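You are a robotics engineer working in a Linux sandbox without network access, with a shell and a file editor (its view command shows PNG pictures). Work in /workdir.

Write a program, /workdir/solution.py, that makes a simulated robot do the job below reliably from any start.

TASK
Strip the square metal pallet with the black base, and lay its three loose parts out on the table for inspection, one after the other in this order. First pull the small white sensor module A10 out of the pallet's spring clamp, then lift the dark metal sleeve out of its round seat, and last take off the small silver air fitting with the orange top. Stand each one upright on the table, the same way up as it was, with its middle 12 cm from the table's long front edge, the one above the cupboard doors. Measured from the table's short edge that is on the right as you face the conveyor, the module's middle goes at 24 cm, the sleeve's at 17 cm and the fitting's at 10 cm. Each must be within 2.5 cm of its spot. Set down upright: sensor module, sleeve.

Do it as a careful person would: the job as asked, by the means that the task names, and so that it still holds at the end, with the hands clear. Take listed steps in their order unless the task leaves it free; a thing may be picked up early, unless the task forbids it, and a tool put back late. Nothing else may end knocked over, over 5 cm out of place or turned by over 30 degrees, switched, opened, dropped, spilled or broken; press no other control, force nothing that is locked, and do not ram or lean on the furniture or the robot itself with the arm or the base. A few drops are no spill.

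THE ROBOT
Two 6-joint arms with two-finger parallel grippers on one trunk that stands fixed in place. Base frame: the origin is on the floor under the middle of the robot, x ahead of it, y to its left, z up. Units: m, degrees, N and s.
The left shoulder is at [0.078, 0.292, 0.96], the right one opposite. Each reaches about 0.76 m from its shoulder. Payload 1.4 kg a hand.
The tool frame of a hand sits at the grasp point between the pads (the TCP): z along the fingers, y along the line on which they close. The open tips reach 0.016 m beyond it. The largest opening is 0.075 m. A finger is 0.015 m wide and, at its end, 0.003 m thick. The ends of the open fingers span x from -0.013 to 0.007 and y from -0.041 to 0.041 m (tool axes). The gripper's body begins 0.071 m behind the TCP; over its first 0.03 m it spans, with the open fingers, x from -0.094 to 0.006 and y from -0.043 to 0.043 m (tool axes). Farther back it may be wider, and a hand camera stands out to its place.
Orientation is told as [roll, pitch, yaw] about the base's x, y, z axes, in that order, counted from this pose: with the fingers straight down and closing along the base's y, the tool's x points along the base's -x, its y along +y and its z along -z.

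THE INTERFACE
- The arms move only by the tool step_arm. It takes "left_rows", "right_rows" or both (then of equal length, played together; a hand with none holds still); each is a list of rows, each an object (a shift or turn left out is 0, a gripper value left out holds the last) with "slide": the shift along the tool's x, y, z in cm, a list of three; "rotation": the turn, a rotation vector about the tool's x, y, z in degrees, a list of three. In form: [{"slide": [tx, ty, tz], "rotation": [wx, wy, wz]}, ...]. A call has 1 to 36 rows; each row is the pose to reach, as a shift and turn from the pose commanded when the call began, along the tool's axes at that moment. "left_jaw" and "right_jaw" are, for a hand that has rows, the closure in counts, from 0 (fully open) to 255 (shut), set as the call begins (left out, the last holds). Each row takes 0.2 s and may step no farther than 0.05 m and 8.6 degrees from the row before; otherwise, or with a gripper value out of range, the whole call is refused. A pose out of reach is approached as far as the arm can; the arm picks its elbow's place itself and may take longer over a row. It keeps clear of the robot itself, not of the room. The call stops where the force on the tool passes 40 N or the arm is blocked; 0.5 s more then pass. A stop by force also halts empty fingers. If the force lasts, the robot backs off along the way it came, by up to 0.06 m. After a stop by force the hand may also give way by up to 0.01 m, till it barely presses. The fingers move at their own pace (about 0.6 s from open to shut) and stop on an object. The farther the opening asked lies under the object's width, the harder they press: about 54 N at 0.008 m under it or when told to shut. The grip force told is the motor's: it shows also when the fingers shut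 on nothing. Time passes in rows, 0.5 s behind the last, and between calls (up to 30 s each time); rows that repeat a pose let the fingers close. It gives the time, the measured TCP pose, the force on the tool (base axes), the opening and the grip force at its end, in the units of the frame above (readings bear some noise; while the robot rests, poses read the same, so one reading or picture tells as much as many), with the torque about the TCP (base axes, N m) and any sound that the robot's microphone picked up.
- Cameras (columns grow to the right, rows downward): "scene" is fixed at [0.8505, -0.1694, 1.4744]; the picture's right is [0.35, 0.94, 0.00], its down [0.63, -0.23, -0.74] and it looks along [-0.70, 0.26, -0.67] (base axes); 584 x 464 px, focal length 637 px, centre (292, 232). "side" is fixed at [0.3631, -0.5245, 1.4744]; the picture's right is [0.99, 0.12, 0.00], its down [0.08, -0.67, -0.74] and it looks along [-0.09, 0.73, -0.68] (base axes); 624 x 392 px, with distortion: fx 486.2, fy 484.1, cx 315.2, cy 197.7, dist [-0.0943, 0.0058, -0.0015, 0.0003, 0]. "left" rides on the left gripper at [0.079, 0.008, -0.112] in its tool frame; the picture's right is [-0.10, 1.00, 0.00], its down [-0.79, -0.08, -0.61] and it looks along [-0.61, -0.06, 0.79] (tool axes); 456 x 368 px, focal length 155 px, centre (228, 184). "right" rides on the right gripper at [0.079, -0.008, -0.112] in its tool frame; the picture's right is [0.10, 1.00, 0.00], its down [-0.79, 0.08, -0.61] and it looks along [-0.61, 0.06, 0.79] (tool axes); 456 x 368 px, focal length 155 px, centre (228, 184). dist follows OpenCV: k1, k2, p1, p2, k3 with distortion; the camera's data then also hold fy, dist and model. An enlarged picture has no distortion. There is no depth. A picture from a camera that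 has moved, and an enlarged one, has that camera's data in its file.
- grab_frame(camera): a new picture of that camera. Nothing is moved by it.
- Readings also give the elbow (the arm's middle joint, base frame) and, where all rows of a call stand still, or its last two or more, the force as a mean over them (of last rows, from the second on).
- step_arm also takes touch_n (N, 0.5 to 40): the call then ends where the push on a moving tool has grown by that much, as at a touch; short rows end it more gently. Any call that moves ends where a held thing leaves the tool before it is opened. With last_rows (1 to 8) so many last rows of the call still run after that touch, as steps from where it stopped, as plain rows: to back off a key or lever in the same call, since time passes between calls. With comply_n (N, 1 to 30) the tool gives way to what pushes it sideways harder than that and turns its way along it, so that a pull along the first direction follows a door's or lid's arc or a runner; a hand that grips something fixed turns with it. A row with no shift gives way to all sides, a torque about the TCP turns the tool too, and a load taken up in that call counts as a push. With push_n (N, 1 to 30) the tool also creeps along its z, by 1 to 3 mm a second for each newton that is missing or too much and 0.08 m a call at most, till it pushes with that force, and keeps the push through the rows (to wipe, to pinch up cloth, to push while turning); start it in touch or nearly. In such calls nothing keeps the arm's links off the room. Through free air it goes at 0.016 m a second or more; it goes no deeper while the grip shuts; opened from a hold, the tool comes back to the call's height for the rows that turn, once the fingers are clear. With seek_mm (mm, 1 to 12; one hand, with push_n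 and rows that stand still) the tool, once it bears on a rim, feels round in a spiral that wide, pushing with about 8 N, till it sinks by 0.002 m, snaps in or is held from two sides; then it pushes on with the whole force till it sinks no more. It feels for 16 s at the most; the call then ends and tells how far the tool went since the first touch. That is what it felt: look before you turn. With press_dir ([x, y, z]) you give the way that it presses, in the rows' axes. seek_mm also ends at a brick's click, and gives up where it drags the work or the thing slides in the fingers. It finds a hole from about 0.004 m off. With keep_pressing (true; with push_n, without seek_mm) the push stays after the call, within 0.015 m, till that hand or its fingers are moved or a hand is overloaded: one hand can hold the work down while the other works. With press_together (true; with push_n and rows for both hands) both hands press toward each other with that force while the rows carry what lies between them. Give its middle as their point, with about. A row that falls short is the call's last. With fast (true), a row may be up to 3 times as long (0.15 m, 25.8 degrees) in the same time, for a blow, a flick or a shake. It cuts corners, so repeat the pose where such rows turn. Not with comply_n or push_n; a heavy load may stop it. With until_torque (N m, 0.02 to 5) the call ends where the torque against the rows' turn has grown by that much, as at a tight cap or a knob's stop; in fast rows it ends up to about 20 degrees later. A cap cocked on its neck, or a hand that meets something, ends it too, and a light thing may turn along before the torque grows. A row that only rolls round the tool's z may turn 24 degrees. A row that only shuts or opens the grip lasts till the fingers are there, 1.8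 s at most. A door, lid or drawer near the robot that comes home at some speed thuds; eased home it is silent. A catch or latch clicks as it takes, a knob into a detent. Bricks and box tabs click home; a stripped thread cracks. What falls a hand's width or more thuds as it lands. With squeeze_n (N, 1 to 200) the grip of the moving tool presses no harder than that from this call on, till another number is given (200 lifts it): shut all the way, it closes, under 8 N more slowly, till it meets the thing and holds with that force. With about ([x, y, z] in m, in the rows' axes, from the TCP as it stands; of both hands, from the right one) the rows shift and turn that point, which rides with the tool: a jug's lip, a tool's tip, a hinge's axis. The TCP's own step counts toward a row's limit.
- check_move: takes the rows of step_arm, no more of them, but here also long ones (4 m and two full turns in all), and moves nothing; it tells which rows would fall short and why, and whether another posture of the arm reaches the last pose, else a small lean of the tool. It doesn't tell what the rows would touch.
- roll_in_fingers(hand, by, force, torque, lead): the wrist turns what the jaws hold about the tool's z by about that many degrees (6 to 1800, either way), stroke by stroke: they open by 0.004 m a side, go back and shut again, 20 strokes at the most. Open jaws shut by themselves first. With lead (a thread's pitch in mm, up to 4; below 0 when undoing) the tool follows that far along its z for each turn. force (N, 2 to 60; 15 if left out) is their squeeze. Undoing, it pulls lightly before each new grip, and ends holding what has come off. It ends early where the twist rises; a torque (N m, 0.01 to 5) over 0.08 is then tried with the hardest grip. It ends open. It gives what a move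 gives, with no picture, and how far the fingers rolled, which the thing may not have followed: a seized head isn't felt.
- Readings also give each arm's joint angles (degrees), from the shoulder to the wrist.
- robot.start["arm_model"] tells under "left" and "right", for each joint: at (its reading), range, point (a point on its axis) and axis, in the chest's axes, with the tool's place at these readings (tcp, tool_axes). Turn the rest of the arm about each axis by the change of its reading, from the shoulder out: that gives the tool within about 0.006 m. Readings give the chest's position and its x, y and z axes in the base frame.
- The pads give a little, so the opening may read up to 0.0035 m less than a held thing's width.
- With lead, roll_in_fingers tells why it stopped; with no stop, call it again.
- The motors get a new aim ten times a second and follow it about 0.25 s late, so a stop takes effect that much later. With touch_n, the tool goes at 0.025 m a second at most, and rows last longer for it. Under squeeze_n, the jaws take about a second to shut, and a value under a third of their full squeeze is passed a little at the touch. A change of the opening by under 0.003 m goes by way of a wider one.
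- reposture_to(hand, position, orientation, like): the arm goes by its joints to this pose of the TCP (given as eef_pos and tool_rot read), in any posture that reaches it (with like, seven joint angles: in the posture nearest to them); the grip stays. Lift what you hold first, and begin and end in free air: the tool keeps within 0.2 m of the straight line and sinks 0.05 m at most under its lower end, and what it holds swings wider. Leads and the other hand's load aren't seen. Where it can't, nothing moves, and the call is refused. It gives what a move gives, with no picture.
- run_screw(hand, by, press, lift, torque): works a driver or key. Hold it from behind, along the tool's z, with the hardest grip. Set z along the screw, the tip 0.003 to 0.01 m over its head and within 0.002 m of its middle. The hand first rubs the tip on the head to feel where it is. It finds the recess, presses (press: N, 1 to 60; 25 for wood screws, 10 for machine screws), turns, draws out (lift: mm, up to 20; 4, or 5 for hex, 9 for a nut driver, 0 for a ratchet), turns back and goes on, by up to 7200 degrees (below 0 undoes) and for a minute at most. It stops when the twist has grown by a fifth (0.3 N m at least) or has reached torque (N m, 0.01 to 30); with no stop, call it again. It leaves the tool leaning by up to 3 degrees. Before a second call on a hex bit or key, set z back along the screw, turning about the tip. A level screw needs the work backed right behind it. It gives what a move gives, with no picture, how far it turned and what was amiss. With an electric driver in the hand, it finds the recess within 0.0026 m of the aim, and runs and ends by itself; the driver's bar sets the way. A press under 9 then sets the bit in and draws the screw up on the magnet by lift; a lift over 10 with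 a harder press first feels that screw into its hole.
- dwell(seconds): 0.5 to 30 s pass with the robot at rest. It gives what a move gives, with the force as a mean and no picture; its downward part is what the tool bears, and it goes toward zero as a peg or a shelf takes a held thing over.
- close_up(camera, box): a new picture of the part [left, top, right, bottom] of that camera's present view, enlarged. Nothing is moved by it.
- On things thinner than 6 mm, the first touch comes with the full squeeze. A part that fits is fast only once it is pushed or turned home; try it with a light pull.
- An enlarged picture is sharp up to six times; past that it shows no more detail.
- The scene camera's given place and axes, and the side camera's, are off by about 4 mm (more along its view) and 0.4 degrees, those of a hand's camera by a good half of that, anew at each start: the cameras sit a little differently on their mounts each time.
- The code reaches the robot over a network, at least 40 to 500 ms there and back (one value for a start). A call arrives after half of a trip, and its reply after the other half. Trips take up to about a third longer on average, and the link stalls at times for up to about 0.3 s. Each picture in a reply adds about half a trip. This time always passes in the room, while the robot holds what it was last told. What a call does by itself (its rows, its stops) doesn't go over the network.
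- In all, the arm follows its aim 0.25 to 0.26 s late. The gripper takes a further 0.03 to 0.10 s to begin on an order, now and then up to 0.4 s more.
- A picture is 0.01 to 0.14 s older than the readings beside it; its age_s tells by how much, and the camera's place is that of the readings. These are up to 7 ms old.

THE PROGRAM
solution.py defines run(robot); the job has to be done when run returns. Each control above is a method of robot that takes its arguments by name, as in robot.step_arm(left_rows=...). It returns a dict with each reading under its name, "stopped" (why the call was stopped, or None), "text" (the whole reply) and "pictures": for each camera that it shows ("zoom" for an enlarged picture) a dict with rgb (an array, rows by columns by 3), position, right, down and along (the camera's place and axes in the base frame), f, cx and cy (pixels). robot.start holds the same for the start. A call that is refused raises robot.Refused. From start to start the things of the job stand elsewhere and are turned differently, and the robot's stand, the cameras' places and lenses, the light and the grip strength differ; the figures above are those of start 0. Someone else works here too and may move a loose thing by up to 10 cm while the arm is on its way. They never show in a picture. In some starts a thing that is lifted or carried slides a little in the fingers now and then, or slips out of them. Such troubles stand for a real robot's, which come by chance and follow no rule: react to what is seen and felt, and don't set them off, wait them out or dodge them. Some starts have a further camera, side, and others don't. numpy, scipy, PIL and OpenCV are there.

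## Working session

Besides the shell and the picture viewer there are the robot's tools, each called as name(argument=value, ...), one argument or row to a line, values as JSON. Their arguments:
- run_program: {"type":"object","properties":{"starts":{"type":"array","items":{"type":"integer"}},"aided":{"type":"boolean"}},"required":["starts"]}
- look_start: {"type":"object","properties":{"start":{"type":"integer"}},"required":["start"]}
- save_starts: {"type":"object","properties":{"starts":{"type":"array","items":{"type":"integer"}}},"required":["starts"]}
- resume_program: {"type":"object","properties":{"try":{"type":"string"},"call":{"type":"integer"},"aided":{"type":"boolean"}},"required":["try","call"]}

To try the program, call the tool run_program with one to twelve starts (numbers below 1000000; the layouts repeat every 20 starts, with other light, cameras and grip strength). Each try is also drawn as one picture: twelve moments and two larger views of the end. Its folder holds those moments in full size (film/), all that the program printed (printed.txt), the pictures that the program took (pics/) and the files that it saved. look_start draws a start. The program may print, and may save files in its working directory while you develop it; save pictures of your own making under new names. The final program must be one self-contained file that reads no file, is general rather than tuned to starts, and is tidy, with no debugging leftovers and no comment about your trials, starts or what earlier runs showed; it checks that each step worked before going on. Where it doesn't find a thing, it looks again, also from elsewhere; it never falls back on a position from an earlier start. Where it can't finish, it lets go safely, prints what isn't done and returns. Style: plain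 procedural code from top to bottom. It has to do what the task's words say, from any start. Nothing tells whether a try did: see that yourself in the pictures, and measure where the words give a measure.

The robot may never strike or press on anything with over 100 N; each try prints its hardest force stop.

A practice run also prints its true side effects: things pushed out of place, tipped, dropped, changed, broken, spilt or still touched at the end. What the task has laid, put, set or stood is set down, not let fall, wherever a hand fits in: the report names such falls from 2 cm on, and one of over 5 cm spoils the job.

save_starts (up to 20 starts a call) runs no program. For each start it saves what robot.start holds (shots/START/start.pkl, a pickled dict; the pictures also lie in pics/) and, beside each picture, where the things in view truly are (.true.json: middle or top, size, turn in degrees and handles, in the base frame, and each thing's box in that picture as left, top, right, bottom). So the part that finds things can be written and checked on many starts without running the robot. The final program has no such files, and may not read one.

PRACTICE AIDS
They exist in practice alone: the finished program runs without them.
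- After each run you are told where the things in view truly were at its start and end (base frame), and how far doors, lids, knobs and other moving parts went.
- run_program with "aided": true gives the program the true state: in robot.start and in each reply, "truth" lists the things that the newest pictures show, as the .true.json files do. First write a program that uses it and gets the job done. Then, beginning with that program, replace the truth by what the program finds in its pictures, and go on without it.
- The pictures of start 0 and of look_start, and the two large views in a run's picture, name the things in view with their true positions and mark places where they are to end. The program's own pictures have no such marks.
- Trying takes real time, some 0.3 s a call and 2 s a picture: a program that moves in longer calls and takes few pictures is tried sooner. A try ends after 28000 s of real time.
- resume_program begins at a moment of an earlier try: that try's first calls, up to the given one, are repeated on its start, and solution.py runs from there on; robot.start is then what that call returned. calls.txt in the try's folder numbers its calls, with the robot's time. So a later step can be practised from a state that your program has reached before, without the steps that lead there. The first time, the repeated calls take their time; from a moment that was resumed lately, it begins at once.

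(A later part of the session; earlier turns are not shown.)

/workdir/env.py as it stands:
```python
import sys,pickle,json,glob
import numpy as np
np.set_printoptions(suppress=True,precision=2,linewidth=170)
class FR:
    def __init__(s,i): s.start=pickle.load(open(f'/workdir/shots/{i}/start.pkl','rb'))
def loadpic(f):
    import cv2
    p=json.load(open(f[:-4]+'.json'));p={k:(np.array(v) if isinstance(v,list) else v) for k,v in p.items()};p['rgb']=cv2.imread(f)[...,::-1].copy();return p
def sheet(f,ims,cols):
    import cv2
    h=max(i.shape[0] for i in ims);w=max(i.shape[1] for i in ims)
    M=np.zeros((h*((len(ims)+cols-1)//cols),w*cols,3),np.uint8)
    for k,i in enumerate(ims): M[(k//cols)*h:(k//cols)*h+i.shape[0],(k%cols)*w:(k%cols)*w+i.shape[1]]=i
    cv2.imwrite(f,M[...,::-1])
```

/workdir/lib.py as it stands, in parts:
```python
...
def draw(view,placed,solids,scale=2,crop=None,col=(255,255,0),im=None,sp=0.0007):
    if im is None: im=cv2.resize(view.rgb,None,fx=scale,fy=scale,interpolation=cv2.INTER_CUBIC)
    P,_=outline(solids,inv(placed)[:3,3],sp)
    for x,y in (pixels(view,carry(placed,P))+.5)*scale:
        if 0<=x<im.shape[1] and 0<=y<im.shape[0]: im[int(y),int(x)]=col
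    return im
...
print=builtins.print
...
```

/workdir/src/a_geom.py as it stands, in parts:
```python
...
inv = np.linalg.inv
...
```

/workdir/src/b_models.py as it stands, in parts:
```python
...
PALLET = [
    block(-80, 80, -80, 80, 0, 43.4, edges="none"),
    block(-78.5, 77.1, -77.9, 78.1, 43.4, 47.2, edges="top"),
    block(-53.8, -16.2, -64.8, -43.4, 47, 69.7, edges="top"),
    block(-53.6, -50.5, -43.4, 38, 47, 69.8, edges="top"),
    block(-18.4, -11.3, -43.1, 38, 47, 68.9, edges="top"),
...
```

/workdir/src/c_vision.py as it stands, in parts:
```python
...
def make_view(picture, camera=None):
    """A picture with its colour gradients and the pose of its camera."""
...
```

run_program(
  starts=[17,18,19,20,21,22,23,26],
  aided=true,
)

```text
start 17: the program ran to its end; ended at 121 s after 94 calls; force stops 0; side effects: none; picture: runs/007_start17/film.png
truly, at the start (base frame, m): sensor module middle [0.38, 0.096, 0.872], turned -90.0 degrees; machine table front strip top [0.368, 0.85, 0.8], turned -90.0 degrees; worn lens sleeve middle [0.431, 0.112, 0.858], turned -90.0 degrees; air fitting middle [0.46, 0.15, 0.857], turned -90.0 degrees; nest jaw middle [0.39, 0.065, 0.852], slid to 0.0004 (shut 0.0, open 0.006); workpiece pallet middle [0.41, 0.1, 0.835], turned -90.0 degrees; emergency stop button middle [0.56, 0.278, 0.881], slid to 0.0 (shut 0.0, open 0.007); start button middle [0.542, -0.125, 0.853], slid to -0.0 (shut 0.0, open 0.003); timer dial middle [0.544, -0.03, 0.859], turned to -60.0 degrees (shut -60.0, open 60.0); green pass box middle [0.58, 0.175, 0.817], turned -88.0 degrees; red reject box middle [0.584, 0.075, 0.817], turned -93.0 degrees; feed button middle [0.544, 0.345, 0.855], slid to -0.0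 (shut 0.0, open 0.003); return button middle [0.544, 0.398, 0.855], slid to -0.0 (shut 0.0, open 0.003); main switch middle [0.65, 0.278, 0.862], turned to 90.0 degrees (shut 0.0, open 90.0); curing box middle [0.615, -0.075, 0.828], turned -90.0 degrees; curing box lid middle [0.649, -0.075, 0.884], turned to -0.0 degrees (shut 0.0, open 105.0)
truly, at the end (base frame, m): sensor module middle [0.36, -0.03, 0.814], turned -105.0 degrees; machine table front strip top [0.368, 0.85, 0.8], turned -90.0 degrees; worn lens sleeve middle [0.362, -0.102, 0.811], turned -113.0 degrees; air fitting middle [0.364, -0.175, 0.81], turned -110.0 degrees; nest jaw middle [0.39, 0.065, 0.852], slid to -0.0 (shut 0.0, open 0.006); workpiece pallet middle [0.41, 0.1, 0.835], turned -90.0 degrees; timer dial middle [0.544, -0.03, 0.859], turned to -60.0 degrees (shut -60.0, open 60.0); red reject box middle [0.584, 0.075, 0.817], turned -93.0 degrees; green pass box middle [0.58, 0.175, 0.817], turned -88.0 degrees; emergency stop button middle [0.56, 0.278, 0.881], slid to 0.0 (shut 0.0, open 0.007); start button middle [0.542, -0.125, 0.853], slid to -0.0 (shut 0.0, open 0.003); feed button middle [0.544, 0.345, 0.855], slid to -0.0 (shut 0.0, open 0.003); curing box middle [0.615, -0.075, 0.828], turned -90.0 degrees; curing box lid middle [0.649, -0.075, 0.884], turned to -0.0 degrees (shut 0.0, open 105.0); main switch middle [0.65, 0.278, 0.862], turned to 90.0 degrees (shut 0.0, open 90.0); return button middle [0.544, 0.398, 0.855], slid to -0.0 (shut 0.0, open 0.003)
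truly, parts that move: nest jaw slides from 0 (shut) to 6 (open) mm: 0.4 at the start, -0 to 0.6 on the way, -0 at the end; emergency stop button slides from 0 (shut) to 7 (open) mm: 0 at the start, 0 to 0 on the way, 0 at the end; start button slides from 0 (shut) to 3 (open) mm: -0 at the start, -0 to -0 on the way, -0 at the end; timer dial turns from -60 (shut) to 60 (open) degrees: -60 at the start, -60 to -60 on the way, -60 at the end; feed button slides from 0 (shut) to 3 (open) mm: -0 at the start, -0 to -0 on the way, -0 at the end; return button slides from 0 (shut) to 3 (open) mm: -0 at the start, -0 to -0 on the way, -0 at the end; main switch turns from 0 (shut) to 90 (open) degrees: 90 at the start, 90 to 90 on the way, 90 at the end; curing box lid turns from 0 (shut) to 105 (open) degrees: -0 at the start, -0 to -0 on the way, -0 at the end

start 18: the program ran to its end; ended at 122 s after 100 calls; force stops 0; side effects: none; picture: runs/007_start18/film.png
truly, at the start (base frame, m): sensor module middle [0.43, 0.096, 0.872], turned -90.0 degrees; machine table front strip top [0.418, 0.85, 0.8], turned -90.0 degrees; worn lens sleeve middle [0.481, 0.112, 0.858], turned -90.0 degrees; air fitting middle [0.51, 0.15, 0.857], turned -90.0 degrees; nest jaw middle [0.44, 0.065, 0.852], slid to 0.0004 (shut 0.0, open 0.006); workpiece pallet middle [0.46, 0.1, 0.835], turned -90.0 degrees; start button middle [0.592, -0.125, 0.853], slid to -0.0 (shut 0.0, open 0.003); timer dial middle [0.594, -0.03, 0.859], turned to -60.0 degrees (shut -60.0, open 60.0); test button middle [0.592, 0.495, 0.843], slid to -0.0 (shut 0.0, open 0.003); store button middle [0.592, 0.528, 0.843], slid to -0.0 (shut 0.0, open 0.003); return button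 middle [0.594, 0.398, 0.855], slid to -0.0 (shut 0.0, open 0.003); feed button middle [0.594, 0.345, 0.855], slid to -0.0 (shut 0.0, open 0.003); trim dial middle [0.6, 0.582, 0.849], turned to 0.0 degrees (shut -90.0, open 90.0); nest switch middle [0.645, 0.4, 0.861], turned to 0.0 degrees (shut 0.0, open 90.0); emergency stop button middle [0.61, 0.278, 0.881], slid to 0.0 (shut 0.0, open 0.007); curing box middle [0.665, -0.075, 0.828], turned -90.0 degrees
truly, at the end (base frame, m): sensor module middle [0.415, -0.027, 0.814], turned -104.0 degrees; machine table front strip top [0.418, 0.85, 0.8], turned -90.0 degrees; worn lens sleeve middle [0.414, -0.106, 0.811], turned -113.0 degrees; air fitting middle [0.419, -0.175, 0.81], turned -110.0 degrees; nest jaw middle [0.44, 0.065, 0.852], slid to -0.0 (shut 0.0, open 0.006); workpiece pallet middle [0.46, 0.1, 0.835], turned -90.0 degrees; timer dial middle [0.594, -0.03, 0.859], turned to -60.0 degrees (shut -60.0, open 60.0); red reject box middle [0.634, 0.075, 0.817], turned -93.0 degrees; green pass box middle [0.63, 0.175, 0.817], turned -88.0 degrees; emergency stop button middle [0.61, 0.278, 0.881], slid to 0.0 (shut 0.0, open 0.007); start button middle [0.592, -0.125, 0.853], slid to -0.0 (shut 0.0, open 0.003); curing box middle [0.665, -0.075, 0.828], turned -90.0 degrees; feed button middle [0.594, 0.345, 0.855], slid to -0.0 (shut 0.0, open 0.003); curing box lid middle [0.699, -0.075, 0.884], turned to -0.0 degrees (shut 0.0, open 105.0); main switch middle [0.7, 0.278, 0.862], turned to 90.0 degrees (shut 0.0, open 90.0); return button middle [0.594, 0.398, 0.855], slid to -0.0 (shut 0.0, open 0.003)
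truly, parts that move: nest jaw slides from 0 (shut) to 6 (open) mm: 0.4 at the start, -0 to 0.6 on the way, -0 at the end; start button slides from 0 (shut) to 3 (open) mm: -0 at the start, -0 to -0 on the way, -0 at the end; timer dial turns from -60 (shut) to 60 (open) degrees: -60 at the start, -60 to -60 on the way, -60 at the end; test button slides from 0 (shut) to 3 (open) mm: -0 at the start, -0 to -0 on the way, -0 at the end; store button slides from 0 (shut) to 3 (open) mm: -0 at the start, -0 to -0 on the way, -0 at the end; return button slides from 0 (shut) to 3 (open) mm: -0 at the start, -0 to -0 on the way, -0 at the end; feed button slides from 0 (shut) to 3 (open) mm: -0 at the start, -0 to -0 on the way, -0 at the end; trim dial turns from -90 (shut) to 90 (open) degrees: 0 at the start, 0 to 0 on the way, 0 at the end

start 19: the program ran to its end; ended at 121 s after 100 calls; force stops 0; side effects: none; picture: runs/007_start19/film.png
truly, at the start (base frame, m): sensor module middle [0.38, 0.096, 0.872], turned -90.0 degrees; machine table front strip top [0.368, 0.85, 0.8], turned -90.0 degrees; worn lens sleeve middle [0.431, 0.112, 0.858], turned -90.0 degrees; air fitting middle [0.46, 0.15, 0.857], turned -90.0 degrees; nest jaw middle [0.39, 0.065, 0.852], slid to 0.0004 (shut 0.0, open 0.006); start button middle [0.542, -0.125, 0.853], slid to -0.0 (shut 0.0, open 0.003); timer dial middle [0.544, -0.03, 0.859], turned to -60.0 degrees (shut -60.0, open 60.0); workpiece pallet middle [0.41, 0.1, 0.835], turned -90.0 degrees; return button middle [0.544, 0.398, 0.855], slid to -0.0 (shut 0.0, open 0.003); store button middle [0.542, 0.528, 0.843], slid to -0.0 (shut 0.0, open 0.003); feed button middle [0.544,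 0.345, 0.855], slid to -0.0 (shut 0.0, open 0.003); nest switch middle [0.595, 0.4, 0.861], turned to 0.0 degrees (shut 0.0, open 90.0); curing box middle [0.615, -0.075, 0.828], turned -90.0 degrees; emergency stop button middle [0.56, 0.278, 0.881], slid to 0.0 (shut 0.0, open 0.007); curing box lid middle [0.649, -0.075, 0.884], turned to -0.0 degrees (shut 0.0, open 105.0); red reject box middle [0.584, 0.075, 0.817], turned -93.0 degrees
truly, at the end (base frame, m): sensor module middle [0.361, -0.031, 0.814], turned -105.0 degrees; machine table front strip top [0.368, 0.85, 0.8], turned -90.0 degrees; worn lens sleeve middle [0.362, -0.097, 0.811], turned -114.0 degrees; air fitting middle [0.36, -0.17, 0.81], turned -110.0 degrees; nest jaw middle [0.39, 0.065, 0.852], slid to -0.0 (shut 0.0, open 0.006); workpiece pallet middle [0.41, 0.1, 0.835], turned -90.0 degrees; timer dial middle [0.544, -0.03, 0.859], turned to -60.0 degrees (shut -60.0, open 60.0); red reject box middle [0.584, 0.075, 0.817], turned -93.0 degrees; green pass box middle [0.58, 0.175, 0.817], turned -88.0 degrees; emergency stop button middle [0.56, 0.278, 0.881], slid to 0.0 (shut 0.0, open 0.007); start button middle [0.542, -0.125, 0.853], slid to -0.0 (shut 0.0, open 0.003); feed button middle [0.544, 0.345, 0.855], slid to -0.0 (shut 0.0, open 0.003); curing box middle [0.615, -0.075, 0.828], turned -90.0 degrees; curing box lid middle [0.649, -0.075, 0.884], turned to -0.0 degrees (shut 0.0, open 105.0); main switch middle [0.65, 0.278, 0.862], turned to 90.0 degrees (shut 0.0, open 90.0); return button middle [0.544, 0.398, 0.855], slid to -0.0 (shut 0.0, open 0.003)
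truly, parts that move: nest jaw slides from 0 (shut) to 6 (open) mm: 0.4 at the start, -0 to 0.6 on the way, -0 at the end; start button slides from 0 (shut) to 3 (open) mm: -0 at the start, -0 to -0 on the way, -0 at the end; timer dial turns from -60 (shut) to 60 (open) degrees: -60 at the start, -60 to -60 on the way, -60 at the end; return button slides from 0 (shut) to 3 (open) mm: -0 at the start, -0 to -0 on the way, -0 at the end; store button slides from 0 (shut) to 3 (open) mm: -0 at the start, -0 to -0 on the way, -0 at the end; feed button slides from 0 (shut) to 3 (open) mm: -0 at the start, -0 to -0 on the way, -0 at the end; nest switch turns from 0 (shut) to 90 (open) degrees: 0 at the start, 0 to 0 on the way, 0 at the end; emergency stop button slides from 0 (shut) to 7 (open) mm: 0 at the start, 0 to 0 on the way, 0 at the end

start 20: the program ran to its end; ended at 132 s after 109 calls; force stops 0; side effects: none; picture: runs/007_start20/film.png
truly, at the start (base frame, m): sensor module middle [0.43, 0.146, 0.872], turned -90.0 degrees; machine table front strip top [0.418, 0.9, 0.8], turned -90.0 degrees; worn lens sleeve middle [0.481, 0.162, 0.858], turned -90.0 degrees; air fitting middle [0.51, 0.2, 0.857], turned -90.0 degrees; nest jaw middle [0.44, 0.115, 0.852], slid to 0.0004 (shut 0.0, open 0.006); start button middle [0.592, -0.075, 0.853], slid to -0.0 (shut 0.0, open 0.003); timer dial middle [0.594, 0.02, 0.859], turned to -60.0 degrees (shut -60.0, open 60.0); workpiece pallet middle [0.46, 0.15, 0.835], turned -90.0 degrees; return button middle [0.594, 0.448, 0.855], slid to -0.0 (shut 0.0, open 0.003); feed button middle [0.594, 0.395, 0.855], slid to -0.0 (shut 0.0, open 0.003); test button middle [0.592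, 0.545, 0.843], slid to -0.0 (shut 0.0, open 0.003); store button middle [0.592, 0.578, 0.843], slid to -0.0 (shut 0.0, open 0.003); curing box middle [0.665, -0.025, 0.828], turned -90.0 degrees; emergency stop button middle [0.61, 0.328, 0.881], slid to 0.0 (shut 0.0, open 0.007); curing box lid middle [0.699, -0.025, 0.884], turned to -0.0 degrees (shut 0.0, open 105.0); trim dial middle [0.6, 0.632, 0.849], turned to 0.0 degrees (shut -90.0, open 90.0)
truly, at the end (base frame, m): sensor module middle [0.409, 0.023, 0.814], turned -105.0 degrees; machine table front strip top [0.418, 0.9, 0.8], turned -90.0 degrees; worn lens sleeve middle [0.408, -0.042, 0.811], turned -112.0 degrees; air fitting middle [0.41, -0.114, 0.81], turned -110.0 degrees; nest jaw middle [0.44, 0.115, 0.852], slid to -0.0 (shut 0.0, open 0.006); workpiece pallet middle [0.46, 0.15, 0.835], turned -90.0 degrees; timer dial middle [0.594, 0.02, 0.859], turned to -60.0 degrees (shut -60.0, open 60.0); red reject box middle [0.634, 0.125, 0.817], turned -93.0 degrees; green pass box middle [0.63, 0.225, 0.817], turned -88.0 degrees; emergency stop button middle [0.61, 0.328, 0.881], slid to 0.0 (shut 0.0, open 0.007); start button middle [0.592, -0.075, 0.853], slid to -0.0 (shut 0.0, open 0.003); feed button middle [0.594, 0.395, 0.855], slid to -0.0 (shut 0.0, open 0.003); curing box middle [0.665, -0.025, 0.828], turned -90.0 degrees; curing box lid middle [0.699, -0.025, 0.884], turned to -0.0 degrees (shut 0.0, open 105.0); main switch middle [0.7, 0.328, 0.862], turned to 90.0 degrees (shut 0.0, open 90.0); return button middle [0.594, 0.448, 0.855], slid to -0.0 (shut 0.0, open 0.003)
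truly, parts that move: nest jaw slides from 0 (shut) to 6 (open) mm: 0.4 at the start, -0 to 0.6 on the way, -0 at the end; start button slides from 0 (shut) to 3 (open) mm: -0 at the start, -0 to -0 on the way, -0 at the end; timer dial turns from -60 (shut) to 60 (open) degrees: -60 at the start, -60 to -60 on the way, -60 at the end; return button slides from 0 (shut) to 3 (open) mm: -0 at the start, -0 to -0 on the way, -0 at the end; feed button slides from 0 (shut) to 3 (open) mm: -0 at the start, -0 to -0 on the way, -0 at the end; test button slides from 0 (shut) to 3 (open) mm: -0 at the start, -0 to -0 on the way, -0 at the end; store button slides from 0 (shut) to 3 (open) mm: -0 at the start, -0 to -0 on the way, -0 at the end; emergency stop button slides from 0 (shut) to 7 (open) mm: 0 at the start, 0 to 0 on the way, 0 at the end

start 21: the program ran to its end; ended at 124 s after 106 calls; force stops 0; side effects: none; picture: runs/007_start21/film.png
truly, at the start (base frame, m): sensor module middle [0.43, 0.096, 0.872], turned -90.0 degrees; worn lens sleeve middle [0.481, 0.112, 0.858], turned -90.0 degrees; air fitting middle [0.51, 0.15, 0.857], turned -90.0 degrees; nest jaw middle [0.44, 0.065, 0.852], slid to 0.0004 (shut 0.0, open 0.006); workpiece pallet middle [0.46, 0.1, 0.835], turned -90.0 degrees; start button middle [0.592, -0.125, 0.853], slid to -0.0 (shut 0.0, open 0.003); timer dial middle [0.594, -0.03, 0.859], turned to -60.0 degrees (shut -60.0, open 60.0); emergency stop button middle [0.61, 0.278, 0.881], slid to 0.0 (shut 0.0, open 0.007); feed button middle [0.594, 0.345, 0.855], slid to -0.0 (shut 0.0, open 0.003); green pass box middle [0.63, 0.175, 0.817], turned -88.0 degrees; curing box middle [0.665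, -0.075, 0.828], turned -90.0 degrees; red reject box middle [0.634, 0.075, 0.817], turned -93.0 degrees; curing box lid middle [0.699, -0.075, 0.884], turned to -0.0 degrees (shut 0.0, open 105.0); nest switch middle [0.645, 0.4, 0.861], turned to 0.0 degrees (shut 0.0, open 90.0)
truly, at the end (base frame, m): sensor module middle [0.41, -0.03, 0.814], turned -105.0 degrees; worn lens sleeve middle [0.408, -0.1, 0.811], turned -111.0 degrees; air fitting middle [0.409, -0.171, 0.81], turned -110.0 degrees; nest jaw middle [0.44, 0.065, 0.852], slid to -0.0 (shut 0.0, open 0.006); workpiece pallet middle [0.46, 0.1, 0.835], turned -90.0 degrees; timer dial middle [0.594, -0.03, 0.859], turned to -60.0 degrees (shut -60.0, open 60.0); red reject box middle [0.634, 0.075, 0.817], turned -93.0 degrees; green pass box middle [0.63, 0.175, 0.817], turned -88.0 degrees; emergency stop button middle [0.61, 0.278, 0.881], slid to 0.0 (shut 0.0, open 0.007); start button middle [0.592, -0.125, 0.853], slid to -0.0 (shut 0.0, open 0.003); curing box middle [0.665, -0.075, 0.828], turned -90.0 degrees; feed button middle [0.594, 0.345, 0.855], slid to -0.0 (shut 0.0, open 0.003); curing box lid middle [0.699, -0.075, 0.884], turned to -0.0 degrees (shut 0.0, open 105.0); main switch middle [0.7, 0.278, 0.862], turned to 90.0 degrees (shut 0.0, open 90.0); nest switch middle [0.645, 0.4, 0.861], turned to 0.0 degrees (shut 0.0, open 90.0); curing box cord middle [0.721, -0.202, 0.823]
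truly, parts that move: nest jaw slides from 0 (shut) to 6 (open) mm: 0.4 at the start, -0 to 0.6 on the way, -0 at the end; start button slides from 0 (shut) to 3 (open) mm: -0 at the start, -0 to -0 on the way, -0 at the end; timer dial turns from -60 (shut) to 60 (open) degrees: -60 at the start, -60 to -60 on the way, -60 at the end; emergency stop button slides from 0 (shut) to 7 (open) mm: 0 at the start, 0 to 0 on the way, 0 at the end; feed button slides from 0 (shut) to 3 (open) mm: -0 at the start, -0 to -0 on the way, -0 at the end; curing box lid turns from 0 (shut) to 105 (open) degrees: -0 at the start, -0 to -0 on the way, -0 at the end; nest switch turns from 0 (shut) to 90 (open) degrees: 0 at the start, 0 to 0 on the way, 0 at the end; trim dial turns from -90 (shut) to 90 (open) degrees: 0 at the start, 0 to 0 on the way, 0 at the end

start 22: the program ran to its end; ended at 125 s after 102 calls; force stops 0; side effects: none; picture: runs/007_start22/film.png
truly, at the start (base frame, m): sensor module middle [0.38, 0.096, 0.872], turned -90.0 degrees; worn lens sleeve middle [0.431, 0.112, 0.858], turned -90.0 degrees; air fitting middle [0.46, 0.15, 0.857], turned -90.0 degrees; nest jaw middle [0.39, 0.065, 0.852], slid to 0.0004 (shut 0.0, open 0.006); workpiece pallet middle [0.41, 0.1, 0.835], turned -90.0 degrees; timer dial middle [0.544, -0.03, 0.859], turned to -60.0 degrees (shut -60.0, open 60.0); emergency stop button middle [0.56, 0.278, 0.881], slid to 0.0 (shut 0.0, open 0.007); red reject box middle [0.584, 0.075, 0.817], turned -93.0 degrees; green pass box middle [0.58, 0.175, 0.817], turned -88.0 degrees; start button middle [0.542, -0.125, 0.853], slid to -0.0 (shut 0.0, open 0.003); feed button middle [0.544,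 0.345, 0.855], slid to -0.0 (shut 0.0, open 0.003); curing box middle [0.615, -0.075, 0.828], turned -90.0 degrees; return button middle [0.544, 0.398, 0.855], slid to -0.0 (shut 0.0, open 0.003); curing box lid middle [0.649, -0.075, 0.884], turned to -0.0 degrees (shut 0.0, open 105.0); main switch middle [0.65, 0.278, 0.862], turned to 90.0 degrees (shut 0.0, open 90.0); nest switch middle [0.595, 0.4, 0.861], turned to 0.0 degrees (shut 0.0, open 90.0)
truly, at the end (base frame, m): sensor module middle [0.356, -0.028, 0.814], turned -105.0 degrees; worn lens sleeve middle [0.359, -0.105, 0.811], turned -111.0 degrees; air fitting middle [0.358, -0.175, 0.81], turned -110.0 degrees; nest jaw middle [0.39, 0.065, 0.852], slid to -0.0 (shut 0.0, open 0.006); workpiece pallet middle [0.41, 0.1, 0.835], turned -90.0 degrees; timer dial middle [0.544, -0.03, 0.859], turned to -60.0 degrees (shut -60.0, open 60.0); red reject box middle [0.584, 0.075, 0.817], turned -93.0 degrees; green pass box middle [0.58, 0.175, 0.817], turned -88.0 degrees; emergency stop button middle [0.56, 0.278, 0.881], slid to 0.0 (shut 0.0, open 0.007); start button middle [0.542, -0.125, 0.853], slid to -0.0 (shut 0.0, open 0.003); curing box middle [0.615, -0.075, 0.828], turned -90.0 degrees; feed button middle [0.544, 0.345, 0.855], slid to -0.0 (shut 0.0, open 0.003); curing box lid middle [0.649, -0.075, 0.884], turned to -0.0 degrees (shut 0.0, open 105.0); main switch middle [0.65, 0.278, 0.862], turned to 90.0 degrees (shut 0.0, open 90.0); return button middle [0.544, 0.398, 0.855], slid to -0.0 (shut 0.0, open 0.003); nest switch middle [0.595, 0.4, 0.861], turned to 0.0 degrees (shut 0.0, open 90.0)
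truly, parts that move: nest jaw slides from 0 (shut) to 6 (open) mm: 0.4 at the start, -0 to 0.6 on the way, -0 at the end; timer dial turns from -60 (shut) to 60 (open) degrees: -60 at the start, -60 to -60 on the way, -60 at the end; emergency stop button slides from 0 (shut) to 7 (open) mm: 0 at the start, 0 to 0 on the way, 0 at the end; start button slides from 0 (shut) to 3 (open) mm: -0 at the start, -0 to -0 on the way, -0 at the end; feed button slides from 0 (shut) to 3 (open) mm: -0 at the start, -0 to -0 on the way, -0 at the end; return button slides from 0 (shut) to 3 (open) mm: -0 at the start, -0 to -0 on the way, -0 at the end; curing box lid turns from 0 (shut) to 105 (open) degrees: -0 at the start, -0 to -0 on the way, -0 at the end; main switch turns from 0 (shut) to 90 (open) degrees: 90 at the start, 90 to 90 on the way, 90 at the end

start 23: the program ran to its end; ended at 112 s after 97 calls; force stops 0; side effects: none; picture: runs/007_start23/film.png
truly, at the start (base frame, m): sensor module middle [0.43, 0.146, 0.872], turned -90.0 degrees; worn lens sleeve middle [0.481, 0.162, 0.858], turned -90.0 degrees; air fitting middle [0.51, 0.2, 0.857], turned -90.0 degrees; nest jaw middle [0.44, 0.115, 0.852], slid to 0.0004 (shut 0.0, open 0.006); workpiece pallet middle [0.46, 0.15, 0.835], turned -90.0 degrees; start button middle [0.592, -0.075, 0.853], slid to -0.0 (shut 0.0, open 0.003); emergency stop button middle [0.61, 0.328, 0.881], slid to 0.0 (shut 0.0, open 0.007); timer dial middle [0.594, 0.02, 0.859], turned to -60.0 degrees (shut -60.0, open 60.0); feed button middle [0.594, 0.395, 0.855], slid to -0.0 (shut 0.0, open 0.003); green pass box middle [0.63, 0.225, 0.817], turned -88.0 degrees; red reject box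 middle [0.634, 0.125, 0.817], turned -93.0 degrees; return button middle [0.594, 0.448, 0.855], slid to -0.0 (shut 0.0, open 0.003); curing box middle [0.665, -0.025, 0.828], turned -90.0 degrees; curing box lid middle [0.699, -0.025, 0.884], turned to -0.0 degrees (shut 0.0, open 105.0); main switch middle [0.7, 0.328, 0.862], turned to 90.0 degrees (shut 0.0, open 90.0); nest switch middle [0.645, 0.45, 0.861], turned to 0.0 degrees (shut 0.0, open 90.0)
truly, at the end (base frame, m): sensor module middle [0.411, 0.019, 0.814], turned -105.0 degrees; worn lens sleeve middle [0.411, -0.05, 0.811], turned -111.0 degrees; air fitting middle [0.415, -0.12, 0.81], turned -110.0 degrees; nest jaw middle [0.44, 0.115, 0.852], slid to -0.0 (shut 0.0, open 0.006); workpiece pallet middle [0.46, 0.15, 0.835], turned -90.0 degrees; timer dial middle [0.594, 0.02, 0.859], turned to -60.0 degrees (shut -60.0, open 60.0); red reject box middle [0.634, 0.125, 0.817], turned -93.0 degrees; green pass box middle [0.63, 0.225, 0.817], turned -88.0 degrees; emergency stop button middle [0.61, 0.328, 0.881], slid to 0.0 (shut 0.0, open 0.007); start button middle [0.592, -0.075, 0.853], slid to -0.0 (shut 0.0, open 0.003); feed button middle [0.594, 0.395, 0.855], slid to -0.0 (shut 0.0, open 0.003); curing box middle [0.665, -0.025, 0.828], turned -90.0 degrees; curing box lid middle [0.699, -0.025, 0.884], turned to -0.0 degrees (shut 0.0, open 105.0); main switch middle [0.7, 0.328, 0.862], turned to 90.0 degrees (shut 0.0, open 90.0); return button middle [0.594, 0.448, 0.855], slid to -0.0 (shut 0.0, open 0.003); nest switch middle [0.645, 0.45, 0.861], turned to 0.0 degrees (shut 0.0, open 90.0)
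truly, parts that move: nest jaw slides from 0 (shut) to 6 (open) mm: 0.4 at the start, -0 to 0.6 on the way, -0 at the end; start button slides from 0 (shut) to 3 (open) mm: -0 at the start, -0 to -0 on the way, -0 at the end; emergency stop button slides from 0 (shut) to 7 (open) mm: 0 at the start, 0 to 0 on the way, 0 at the end; timer dial turns from -60 (shut) to 60 (open) degrees: -60 at the start, -60 to -60 on the way, -60 at the end; feed button slides from 0 (shut) to 3 (open) mm: -0 at the start, -0 to -0 on the way, -0 at the end; return button slides from 0 (shut) to 3 (open) mm: -0 at the start, -0 to -0 on the way, -0 at the end; curing box lid turns from 0 (shut) to 105 (open) degrees: -0 at the start, -0 to -0 on the way, -0 at the end; main switch turns from 0 (shut) to 90 (open) degrees: 90 at the start, 90 to 90 on the way, 90 at the end

start 26: the program ran to its end; ended at 130 s after 97 calls; force stops 0; side effects: none; picture: runs/007_start26/film.png
truly, at the start (base frame, m): sensor module middle [0.43, 0.146, 0.872], turned -90.0 degrees; machine table front strip top [0.418, 0.9, 0.8], turned -90.0 degrees; worn lens sleeve middle [0.481, 0.162, 0.858], turned -90.0 degrees; air fitting middle [0.51, 0.2, 0.857], turned -90.0 degrees; nest jaw middle [0.44, 0.115, 0.852], slid to 0.0004 (shut 0.0, open 0.006); workpiece pallet middle [0.46, 0.15, 0.835], turned -90.0 degrees; start button middle [0.592, -0.075, 0.853], slid to -0.0 (shut 0.0, open 0.003); timer dial middle [0.594, 0.02, 0.859], turned to -60.0 degrees (shut -60.0, open 60.0); return button middle [0.594, 0.448, 0.855], slid to -0.0 (shut 0.0, open 0.003); test button middle [0.592, 0.545, 0.843], slid to -0.0 (shut 0.0, open 0.003); feed button middle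 [0.594, 0.395, 0.855], slid to -0.0 (shut 0.0, open 0.003); trim dial middle [0.6, 0.632, 0.849], turned to 0.0 degrees (shut -90.0, open 90.0); emergency stop button middle [0.61, 0.328, 0.881], slid to 0.0 (shut 0.0, open 0.007); nest switch middle [0.645, 0.45, 0.861], turned to 0.0 degrees (shut 0.0, open 90.0); curing box middle [0.665, -0.025, 0.828], turned -90.0 degrees
truly, at the end (base frame, m): sensor module middle [0.406, 0.017, 0.814], turned -105.0 degrees; machine table front strip top [0.418, 0.9, 0.8], turned -90.0 degrees; worn lens sleeve middle [0.408, -0.053, 0.811], turned -110.0 degrees; air fitting middle [0.405, -0.123, 0.81], turned -110.0 degrees; nest jaw middle [0.44, 0.115, 0.852], slid to -0.0 (shut 0.0, open 0.006); workpiece pallet middle [0.46, 0.15, 0.835], turned -90.0 degrees; timer dial middle [0.594, 0.02, 0.859], turned to -60.0 degrees (shut -60.0, open 60.0); red reject box middle [0.634, 0.125, 0.817], turned -93.0 degrees; green pass box middle [0.63, 0.225, 0.817], turned -88.0 degrees; emergency stop button middle [0.61, 0.328, 0.881], slid to 0.0 (shut 0.0, open 0.007); start button middle [0.592, -0.075, 0.853], slid to -0.0 (shut 0.0, open 0.003); curing box middle [0.665, -0.025, 0.828], turned -90.0 degrees; feed button middle [0.594, 0.395, 0.855], slid to -0.0 (shut 0.0, open 0.003); curing box lid middle [0.699, -0.025, 0.884], turned to -0.0 degrees (shut 0.0, open 105.0); main switch middle [0.7, 0.328, 0.862], turned to 90.0 degrees (shut 0.0, open 90.0); return button middle [0.594, 0.448, 0.855], slid to -0.0 (shut 0.0, open 0.003)
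truly, parts that move: nest jaw slides from 0 (shut) to 6 (open) mm: 0.4 at the start, -0 to 0.6 on the way, -0 at the end; start button slides from 0 (shut) to 3 (open) mm: -0 at the start, -0 to -0 on the way, -0 at the end; timer dial turns from -60 (shut) to 60 (open) degrees: -60 at the start, -60 to -60 on the way, -60 at the end; return button slides from 0 (shut) to 3 (open) mm: -0 at the start, -0 to -0 on the way, -0 at the end; test button slides from 0 (shut) to 3 (open) mm: -0 at the start, -0 to -0 on the way, -0 at the end; feed button slides from 0 (shut) to 3 (open) mm: -0 at the start, -0 to -0 on the way, -0 at the end; trim dial turns from -90 (shut) to 90 (open) degrees: 0 at the start, 0 to 0 on the way, 0 at the end; emergency stop button slides from 0 (shut) to 7 (open) mm: 0 at the start, 0 to 0 on the way, 0 at the end
```

```bash
cd /workdir; for s in 17 18 19 20 21 22 23 26; do echo "#### $s"; grep -E "^(scene|side)" runs/007_start$s/log.txt | sed 's/\(\.[0-9][0-9]\)[0-9]*/\1/g; s/  */ /g' | tr '\n' ';'; grep -E "^(==|inhand|MOVED)|stopped|left the|thud|sound" runs/007_start$s/log.txt | cut -c1-200 | tr '\n' ';' | sed 's/== \(...\)[^;]*/\n\1/g; s/inhand//g; s/  */ /g; s/\] 0/]/g; s/\.[0-9]*//g'| grep -v '^$' | tr '\n' '|'; echo; done | grep -v '^$'
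cat >> lib.py <<'EOF'
def loadviews(run):
    out=[]
    for d in pickle.load(open(f'/workdir/runs/{run}/data.pkl','rb')):
        v=make_view(d,d['camera']);v.free=d['free'].astype(np.float32);v.d=d;v.tag=d['tag'];out.append(v)
    return out
EOF
cat > t3.py <<'EOF'
from lib import *
ims=[]
for s in (17,18,19,20,21,22,23,26):
    V=loadviews(f'007_start{s}')
    ims.append([v for v in V if v.tag=='survey2'][1].rgb)
sheet('v1.png',ims,4)
EOF
python t3.py
```

```text
#### 17
scene 0.68 0.70 [ 1.4 -1.1 -7.1 -0.1 -0.6 0.1];side 0.57 0.72 [-2. 3.6 -0.4 0. -0.2 0. ];sen; [-3 -0 8]; [-3 -1 8]; [-2 0 7]; [-1 2 9] 1; [-2 2 11]; [-2 0 11] 1;|wor; [-0 -0 12]; [ 0 0 12]; [ 0 -0 11]; [ 0 -1 15] 1; [ 1 0 18] 1; [ 1 -0 18] 1;|air; [ 0 1 12] 1; [-0 1 12]; [ 0 1 13]; [ 4 0 18] 1; [ 5 -0 20] 1; [ 5 0 20] 2;|
#### 18
scene 0.61 0.64 [ -0.3 -1.7 -17.5 0.3 -0.7 -0.1];side 0.59 0.73 [-0.3 -1.9 -6. -0.3 -0.2 -0. ];sen; [-2 -0 13]; [-1 -0 14]; [-2 -0 13] 1; [-4 5 11] 4; [-7 3 13] 4; [-8 1 14] 4;|wor; [ 0 1 12] 1; [-0 2 13] 1; [ 0 0 14] 2; [-1 0 17] 2; [-2 1 18] 2; [-3 2 18] 1;|air; [-1 1 11]; [-0 1 12]; [ 0 0 11 ]; [ 0 7 21] 1; [-0 5 22] 1; [-1 5 23] 2;|
#### 19
scene 0.29 0.19 [ 210.2 -93.6 -101.7 1.3 -2.7 0.8];side 0.66 0.75 [-2.3 -3.4 -5.9 -0.4 0.1 -0.1];sen; [-3 -0 10]; [-2 -0 11]; [-2 0 11]; [-3 -2 9]; [-3 -0 9]; [-4 0 8];|wor; [ 1 0 12]; [ 1 0 12]; [ 2 0 13] 1; [ 5 2 14] 1; [ 3 3 14 ] 1; [ 3 2 13 ] 1;|air; [ 0 0 12]; [ 1 0 12]; [ 2 0 12] 1; [ 3 -0 12] 1; [ 2 0 12] 1; [ 1 1 12];|
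#### 20
scene 0.59 0.55 [ 7.6 3.4 7.2 0.1 -0.9 -0.5];side 0.66 0.68 [-3.8 -1.4 -0.4 -0.4 -0.2 0.1];sen; [-4 0 9]; [-4 0 10]; [-4 -0 10]; [-5 1 9] 1; [-3 1 7] 1; [-3 3 5];|wor; [ 1 1 12]; [ 1 1 14]; [ 2 1 14]; [ 8 1 12]; [ 9 2 10]; [8 4 9];|air; [ 4 0 14 ]; [ 4 0 14] 1; [ 5 1 15] 1; [10 -1 11]; [11 0 8]; [11 2 8];|
#### 21
scene 0.65 0.71 [ 2.4 5.2 0.5 -0.1 -0.1 -0.6];side 0.57 0.74 [-3. 4.1 -3.2 0. -0.1 0. ];sen; [-2 -0 11]; [-2 -0 12]; [-2 0 11] 1; [-2 -0 11]; [-1 0 12]; [-1 0 11];|wor; [-0 0 12]; [ 0 0 12]; [ 0 -0 12]; [ 2 -0 12]; [ 3 -0 12 ]; [ 3 -0 11] 1;|air; [ 0 2 12]; [ 0 1 11]; [ 0 1 12]; [ 3 -2 13]; [ 4 -2 12]; [ 4 -1 12];|
#### 22
scene 0.66 0.71 [ 6.6 1.2 1.9 -0.2 -0.3 -0.1];side 0.59 0.72 [-9.3 0.6 -4. 0.1 -0.1 -0. ];sen; [-4 -0 9]; [-4 -0 10]; [-4 0 9]; [ 0 -0 6] 1; [-1 -2 10 ]; [-2 -1 9] 1;|wor; [-1 0 12]; [-0 1 12]; [-0 0 12]; [-0 -1 13 ] 1; [ 0 -3 15]; [-0 -4 15] 1;|air; [ 0 0 12 ]; [ 0 0 11]; [-0 -0 11]; [ 0 -2 9] 1; [ 1 -4 12] 1; [ 1 -3 12] 2;|
#### 23
scene 0.56 0.73 [ 6.7 -2. 3. 0.1 -0.3 0.3];side 0.58 0.68 [-0.6 0.4 -4.7 0.2 -0.1 -0.1];sen; [-2 0 10]; [-1 -0 10]; [-0 0 9]; [-1 1 11]; [-0 0 11]; [-1 0 11];|wor; [ 0 0 12]; [ 0 0 13 ]; [ 1 0 13]; [ 0 0 15] 1; [ 0 1 17] 1; [ 0 0 17] 1;|air; [ 1 0 12]; [ 1 0 12]; [ 0 1 12] 1; [ 2 2 16] 1; [ 3 2 18] 1; [ 3 2 18] 1;|
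#### 26
scene 0.31 0.18 [173.8 -72.2 -66.3 1.5 1.3 89.5];side 0.52 0.70 [ 5.1 4.1 -2.3 0.2 -0.4 0.1];sen; [-2 0 10]; [-2 0 10]; [-3 0 8] 3; [ 3 -2 11] 2; [ 2 -4 11] 2; [ 1 -3 11] 2;|wor; [-0 -0 13 ]; [ 0 -0 12]; [ 0 -1 12]; [ 2 -5 11] 1; [ 2 -3 13] 1; [ 2 -4 13] 1;|air; [ 0 1 12]; [-0 0 11]; [ 0 1 10]; [ 3 -5 10]; [ 4 -5 12] 1; [ 4 -6 13] 1;|
```

View /workdir/v1.png

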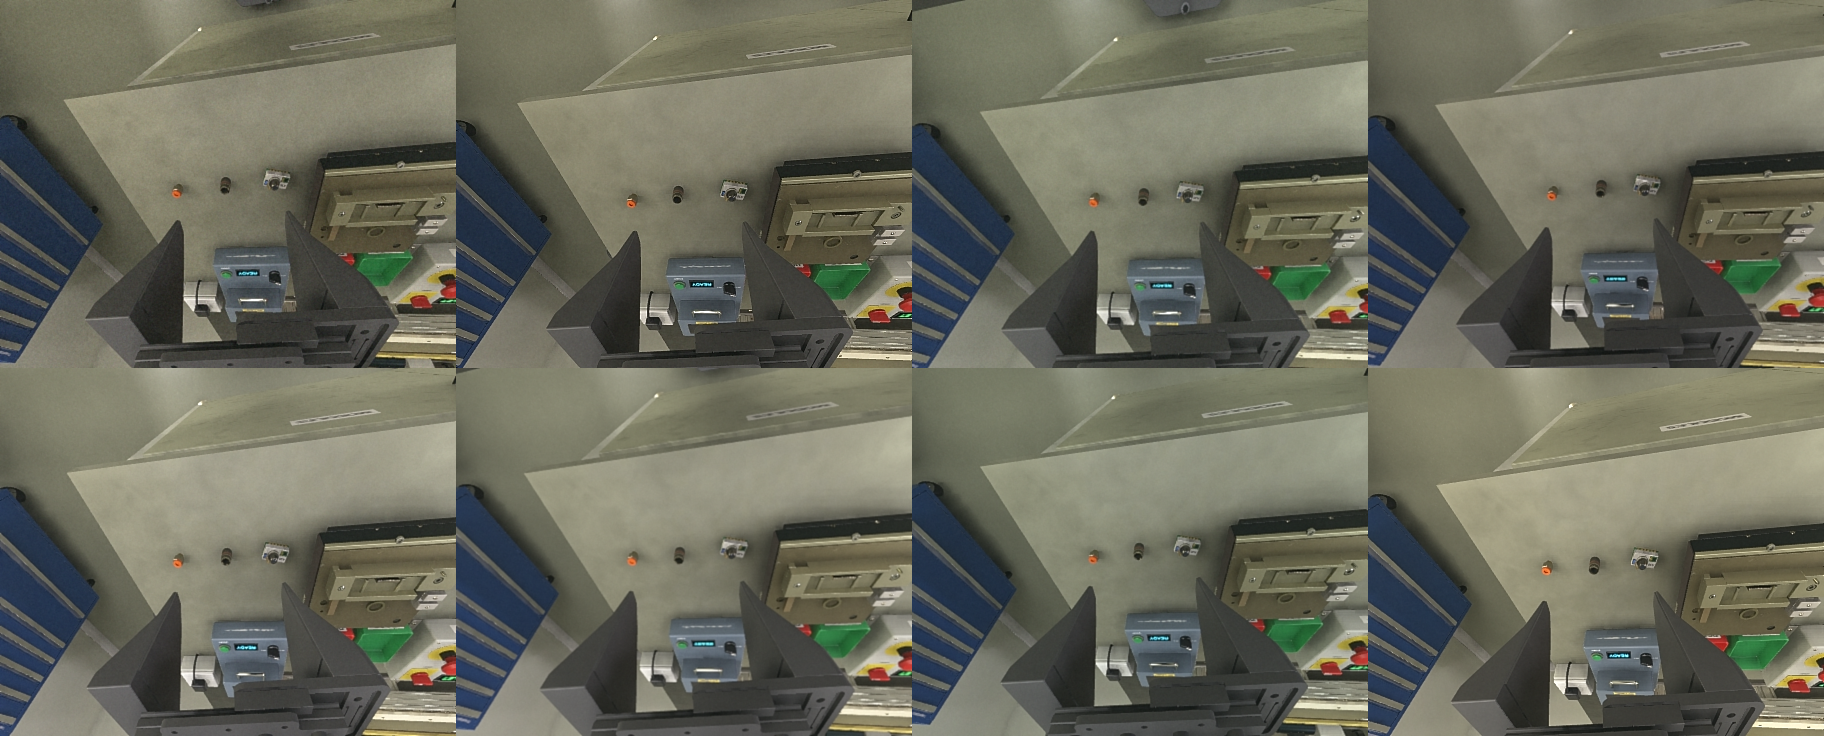

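```bash
cd /workdir; sed -n 3,24p runs/007_start18/log.txt | cut -c1-170; for s in 17 18 19 20 21 22 23 26; do grep sight runs/007_start$s/log.txt | sed -n '2p;6p' | sed 's/  */ /g' | tr '\n' ';'; echo; done
```

```text
scene 0.6156912294043195 0.6483528889222064 [ -0.3  -1.7 -17.5   0.3  -0.7  -0.1]
side 0.5953086765202064 0.7334286310786973 [-0.3 -1.9 -6.  -0.3 -0.2 -0. ]
mount 0.7706309791161818 [ 2.1 -0.4 -2.7 -0.2 -2.7 -0.1]
  14.0 l [460.   96.8 938.8] [ -0.1 -12.2  -0.4] lag [ 2.2 -1.4 -3.8] op 75.0  
sight 0.44 change [-3.2 -4.8 -4.2 -0.2 -1.  -0.7]
  17.9 l [339.5 -71.8 956.9] [ -4.8 -11.8   0. ] lag [-0.6 -0.5 -2.5] op 75.0  
sight 0.42 change [-5.6 -6.4 -8.3 -0.8 -2.1 -0.6]
== sensor module
  21.3 l [424.8  95.9 913.3] [ 0.2 -8.   0.4] lag [ 1.1 -1.1  5. ] op 46.0  
sight 0.43 change [ 2.4 -2.   1.1  0.4  2.9 -0. ]
  23.4 l [425.8  93.2 893.4] [ 0.1 -7.8 -0.1] lag [0.6 0.2 2.7] op 46.0  
  24.5 l [425.8  94.3 892.2] [-0.1 -7.9  0.1] lag [ 0.8 -0.2  3.3] op 46.0  
  26.1 l [426.1  93.7 873.6] [-0.  -8.   0.1] lag [-1.3  1.  -6.4] op 46.0  
  27.2 l [426.1  93.8 873.6] [-0.  -8.   0.1] lag [-1.2  0.8 -7.4] op 46.0  
  28.2 l [426.2  93.9 873.5] [-0.  -8.   0.1] lag [-1.5  0.7 -8.8] op 46.0  
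  29.3 l [425.9  93.5 873.5] [-0.1 -8.   0.1] lag [-1.4  1.1 -9.8] op 46.0  
  30.3 l [426.2  94.  873.4] [-0.1 -8.   0.1] lag [ -2.    1.5 -12.2] op 46.0  
  31.4 l [426.2  94.  873.4] [-0.1 -8.   0.1] lag [ -2.3   1.2 -12.5] op 46.0  
  32.4 l [426.2  94.  873.4] [-0.1 -8.1  0.1] lag [ -2.4   1.2 -12.8] op 46.0  
  34.5 l [425.7  95.5 873.3] [ 0.3 -8.6 -0. ] lag [ -1.9  -0.3 -12.7] op 33.1  mod[430, 97, 872]t0y-90.0 
inhand [-2.  -0.4 13.6] 0
  36.1 l [425.8  95.8 880.9] [ 0.4 -8.3 -0.1] lag [ 0.8 -0.8 11. ] op 33.1  mod[430, 97, 879]t0y-90.0 
sight 0.52 change [-3.2 -4.1 -4.1 0.3 0.6 0.1];sight 0.57 change [-1.5 -0.8 -1.8 0.3 -0.4 -0.2];
sight 0.42 change [-5.6 -6.4 -8.3 -0.8 -2.1 -0.6];sight 0.62 change [ 4.3 0. -2.3 0.5 1.1 0.3];
sight 0.52 change [ 3.2 3.9 -2.7 0.5 0.2 0. ];sight 0.54 change [ 1.1 -1. -3.3 0.4 0.1 -0. ];
sight 0.51 change [-0.1 13.4 -6.2 0.5 0.6 0.1];sight 0.52 change [ 1.7 -2.1 -3.3 0.4 -0.1 0.1];
sight 0.53 change [-1.2 3. -2.1 0.2 0.2 0.2];sight 0.55 change [ 1.4 -1.2 -4. 0.5 -0. 0. ];
sight 0.49 change [ 3.7 -4.9 -5. 1. 1.3 0.7];sight 0.53 change [-4.5 -0.2 -0.2 -0.2 -0.9 -0.6];
sight 0.53 change [ 0.2 -4.5 -3. 0.5 0.5 0.1];sight 0.55 change [ 2.8 -1.2 -3.8 0.6 -0.2 0.1];
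sight 0.51 change [ -2.9 -8.5 -11.8 0.3 -4. 0.7];sight 0.56 change [-3.5 -0.5 -0.4 -0. -0.3 -0.5];
```

```bash
cd /workdir; cat > t4.py <<'EOF'
from lib import *
ims=[]
for s,k in ((18,0),(18,1),(18,2),(26,0),(26,1),(22,1)):
    v=[v for v in loadviews(f'007_start{s}') if v.tag=='pallet'][k]
    ims.append(cv2.resize(draw(v,inv(v.camera)@v.d['pallet'],PALLET,2,sp=.001),None,fx=.7,fy=.7,interpolation=cv2.INTER_AREA));print(s,k,v.d['q'])
sheet('v1.png',ims,3)
EOF
python t4.py
```

```text
18 0 0.44149719501945284
18 1 0.42047929417761576
18 2 0.43267465827025076
26 0 0.41656675319265707
26 1 0.5129392748906844
22 1 0.4949768887051883
```

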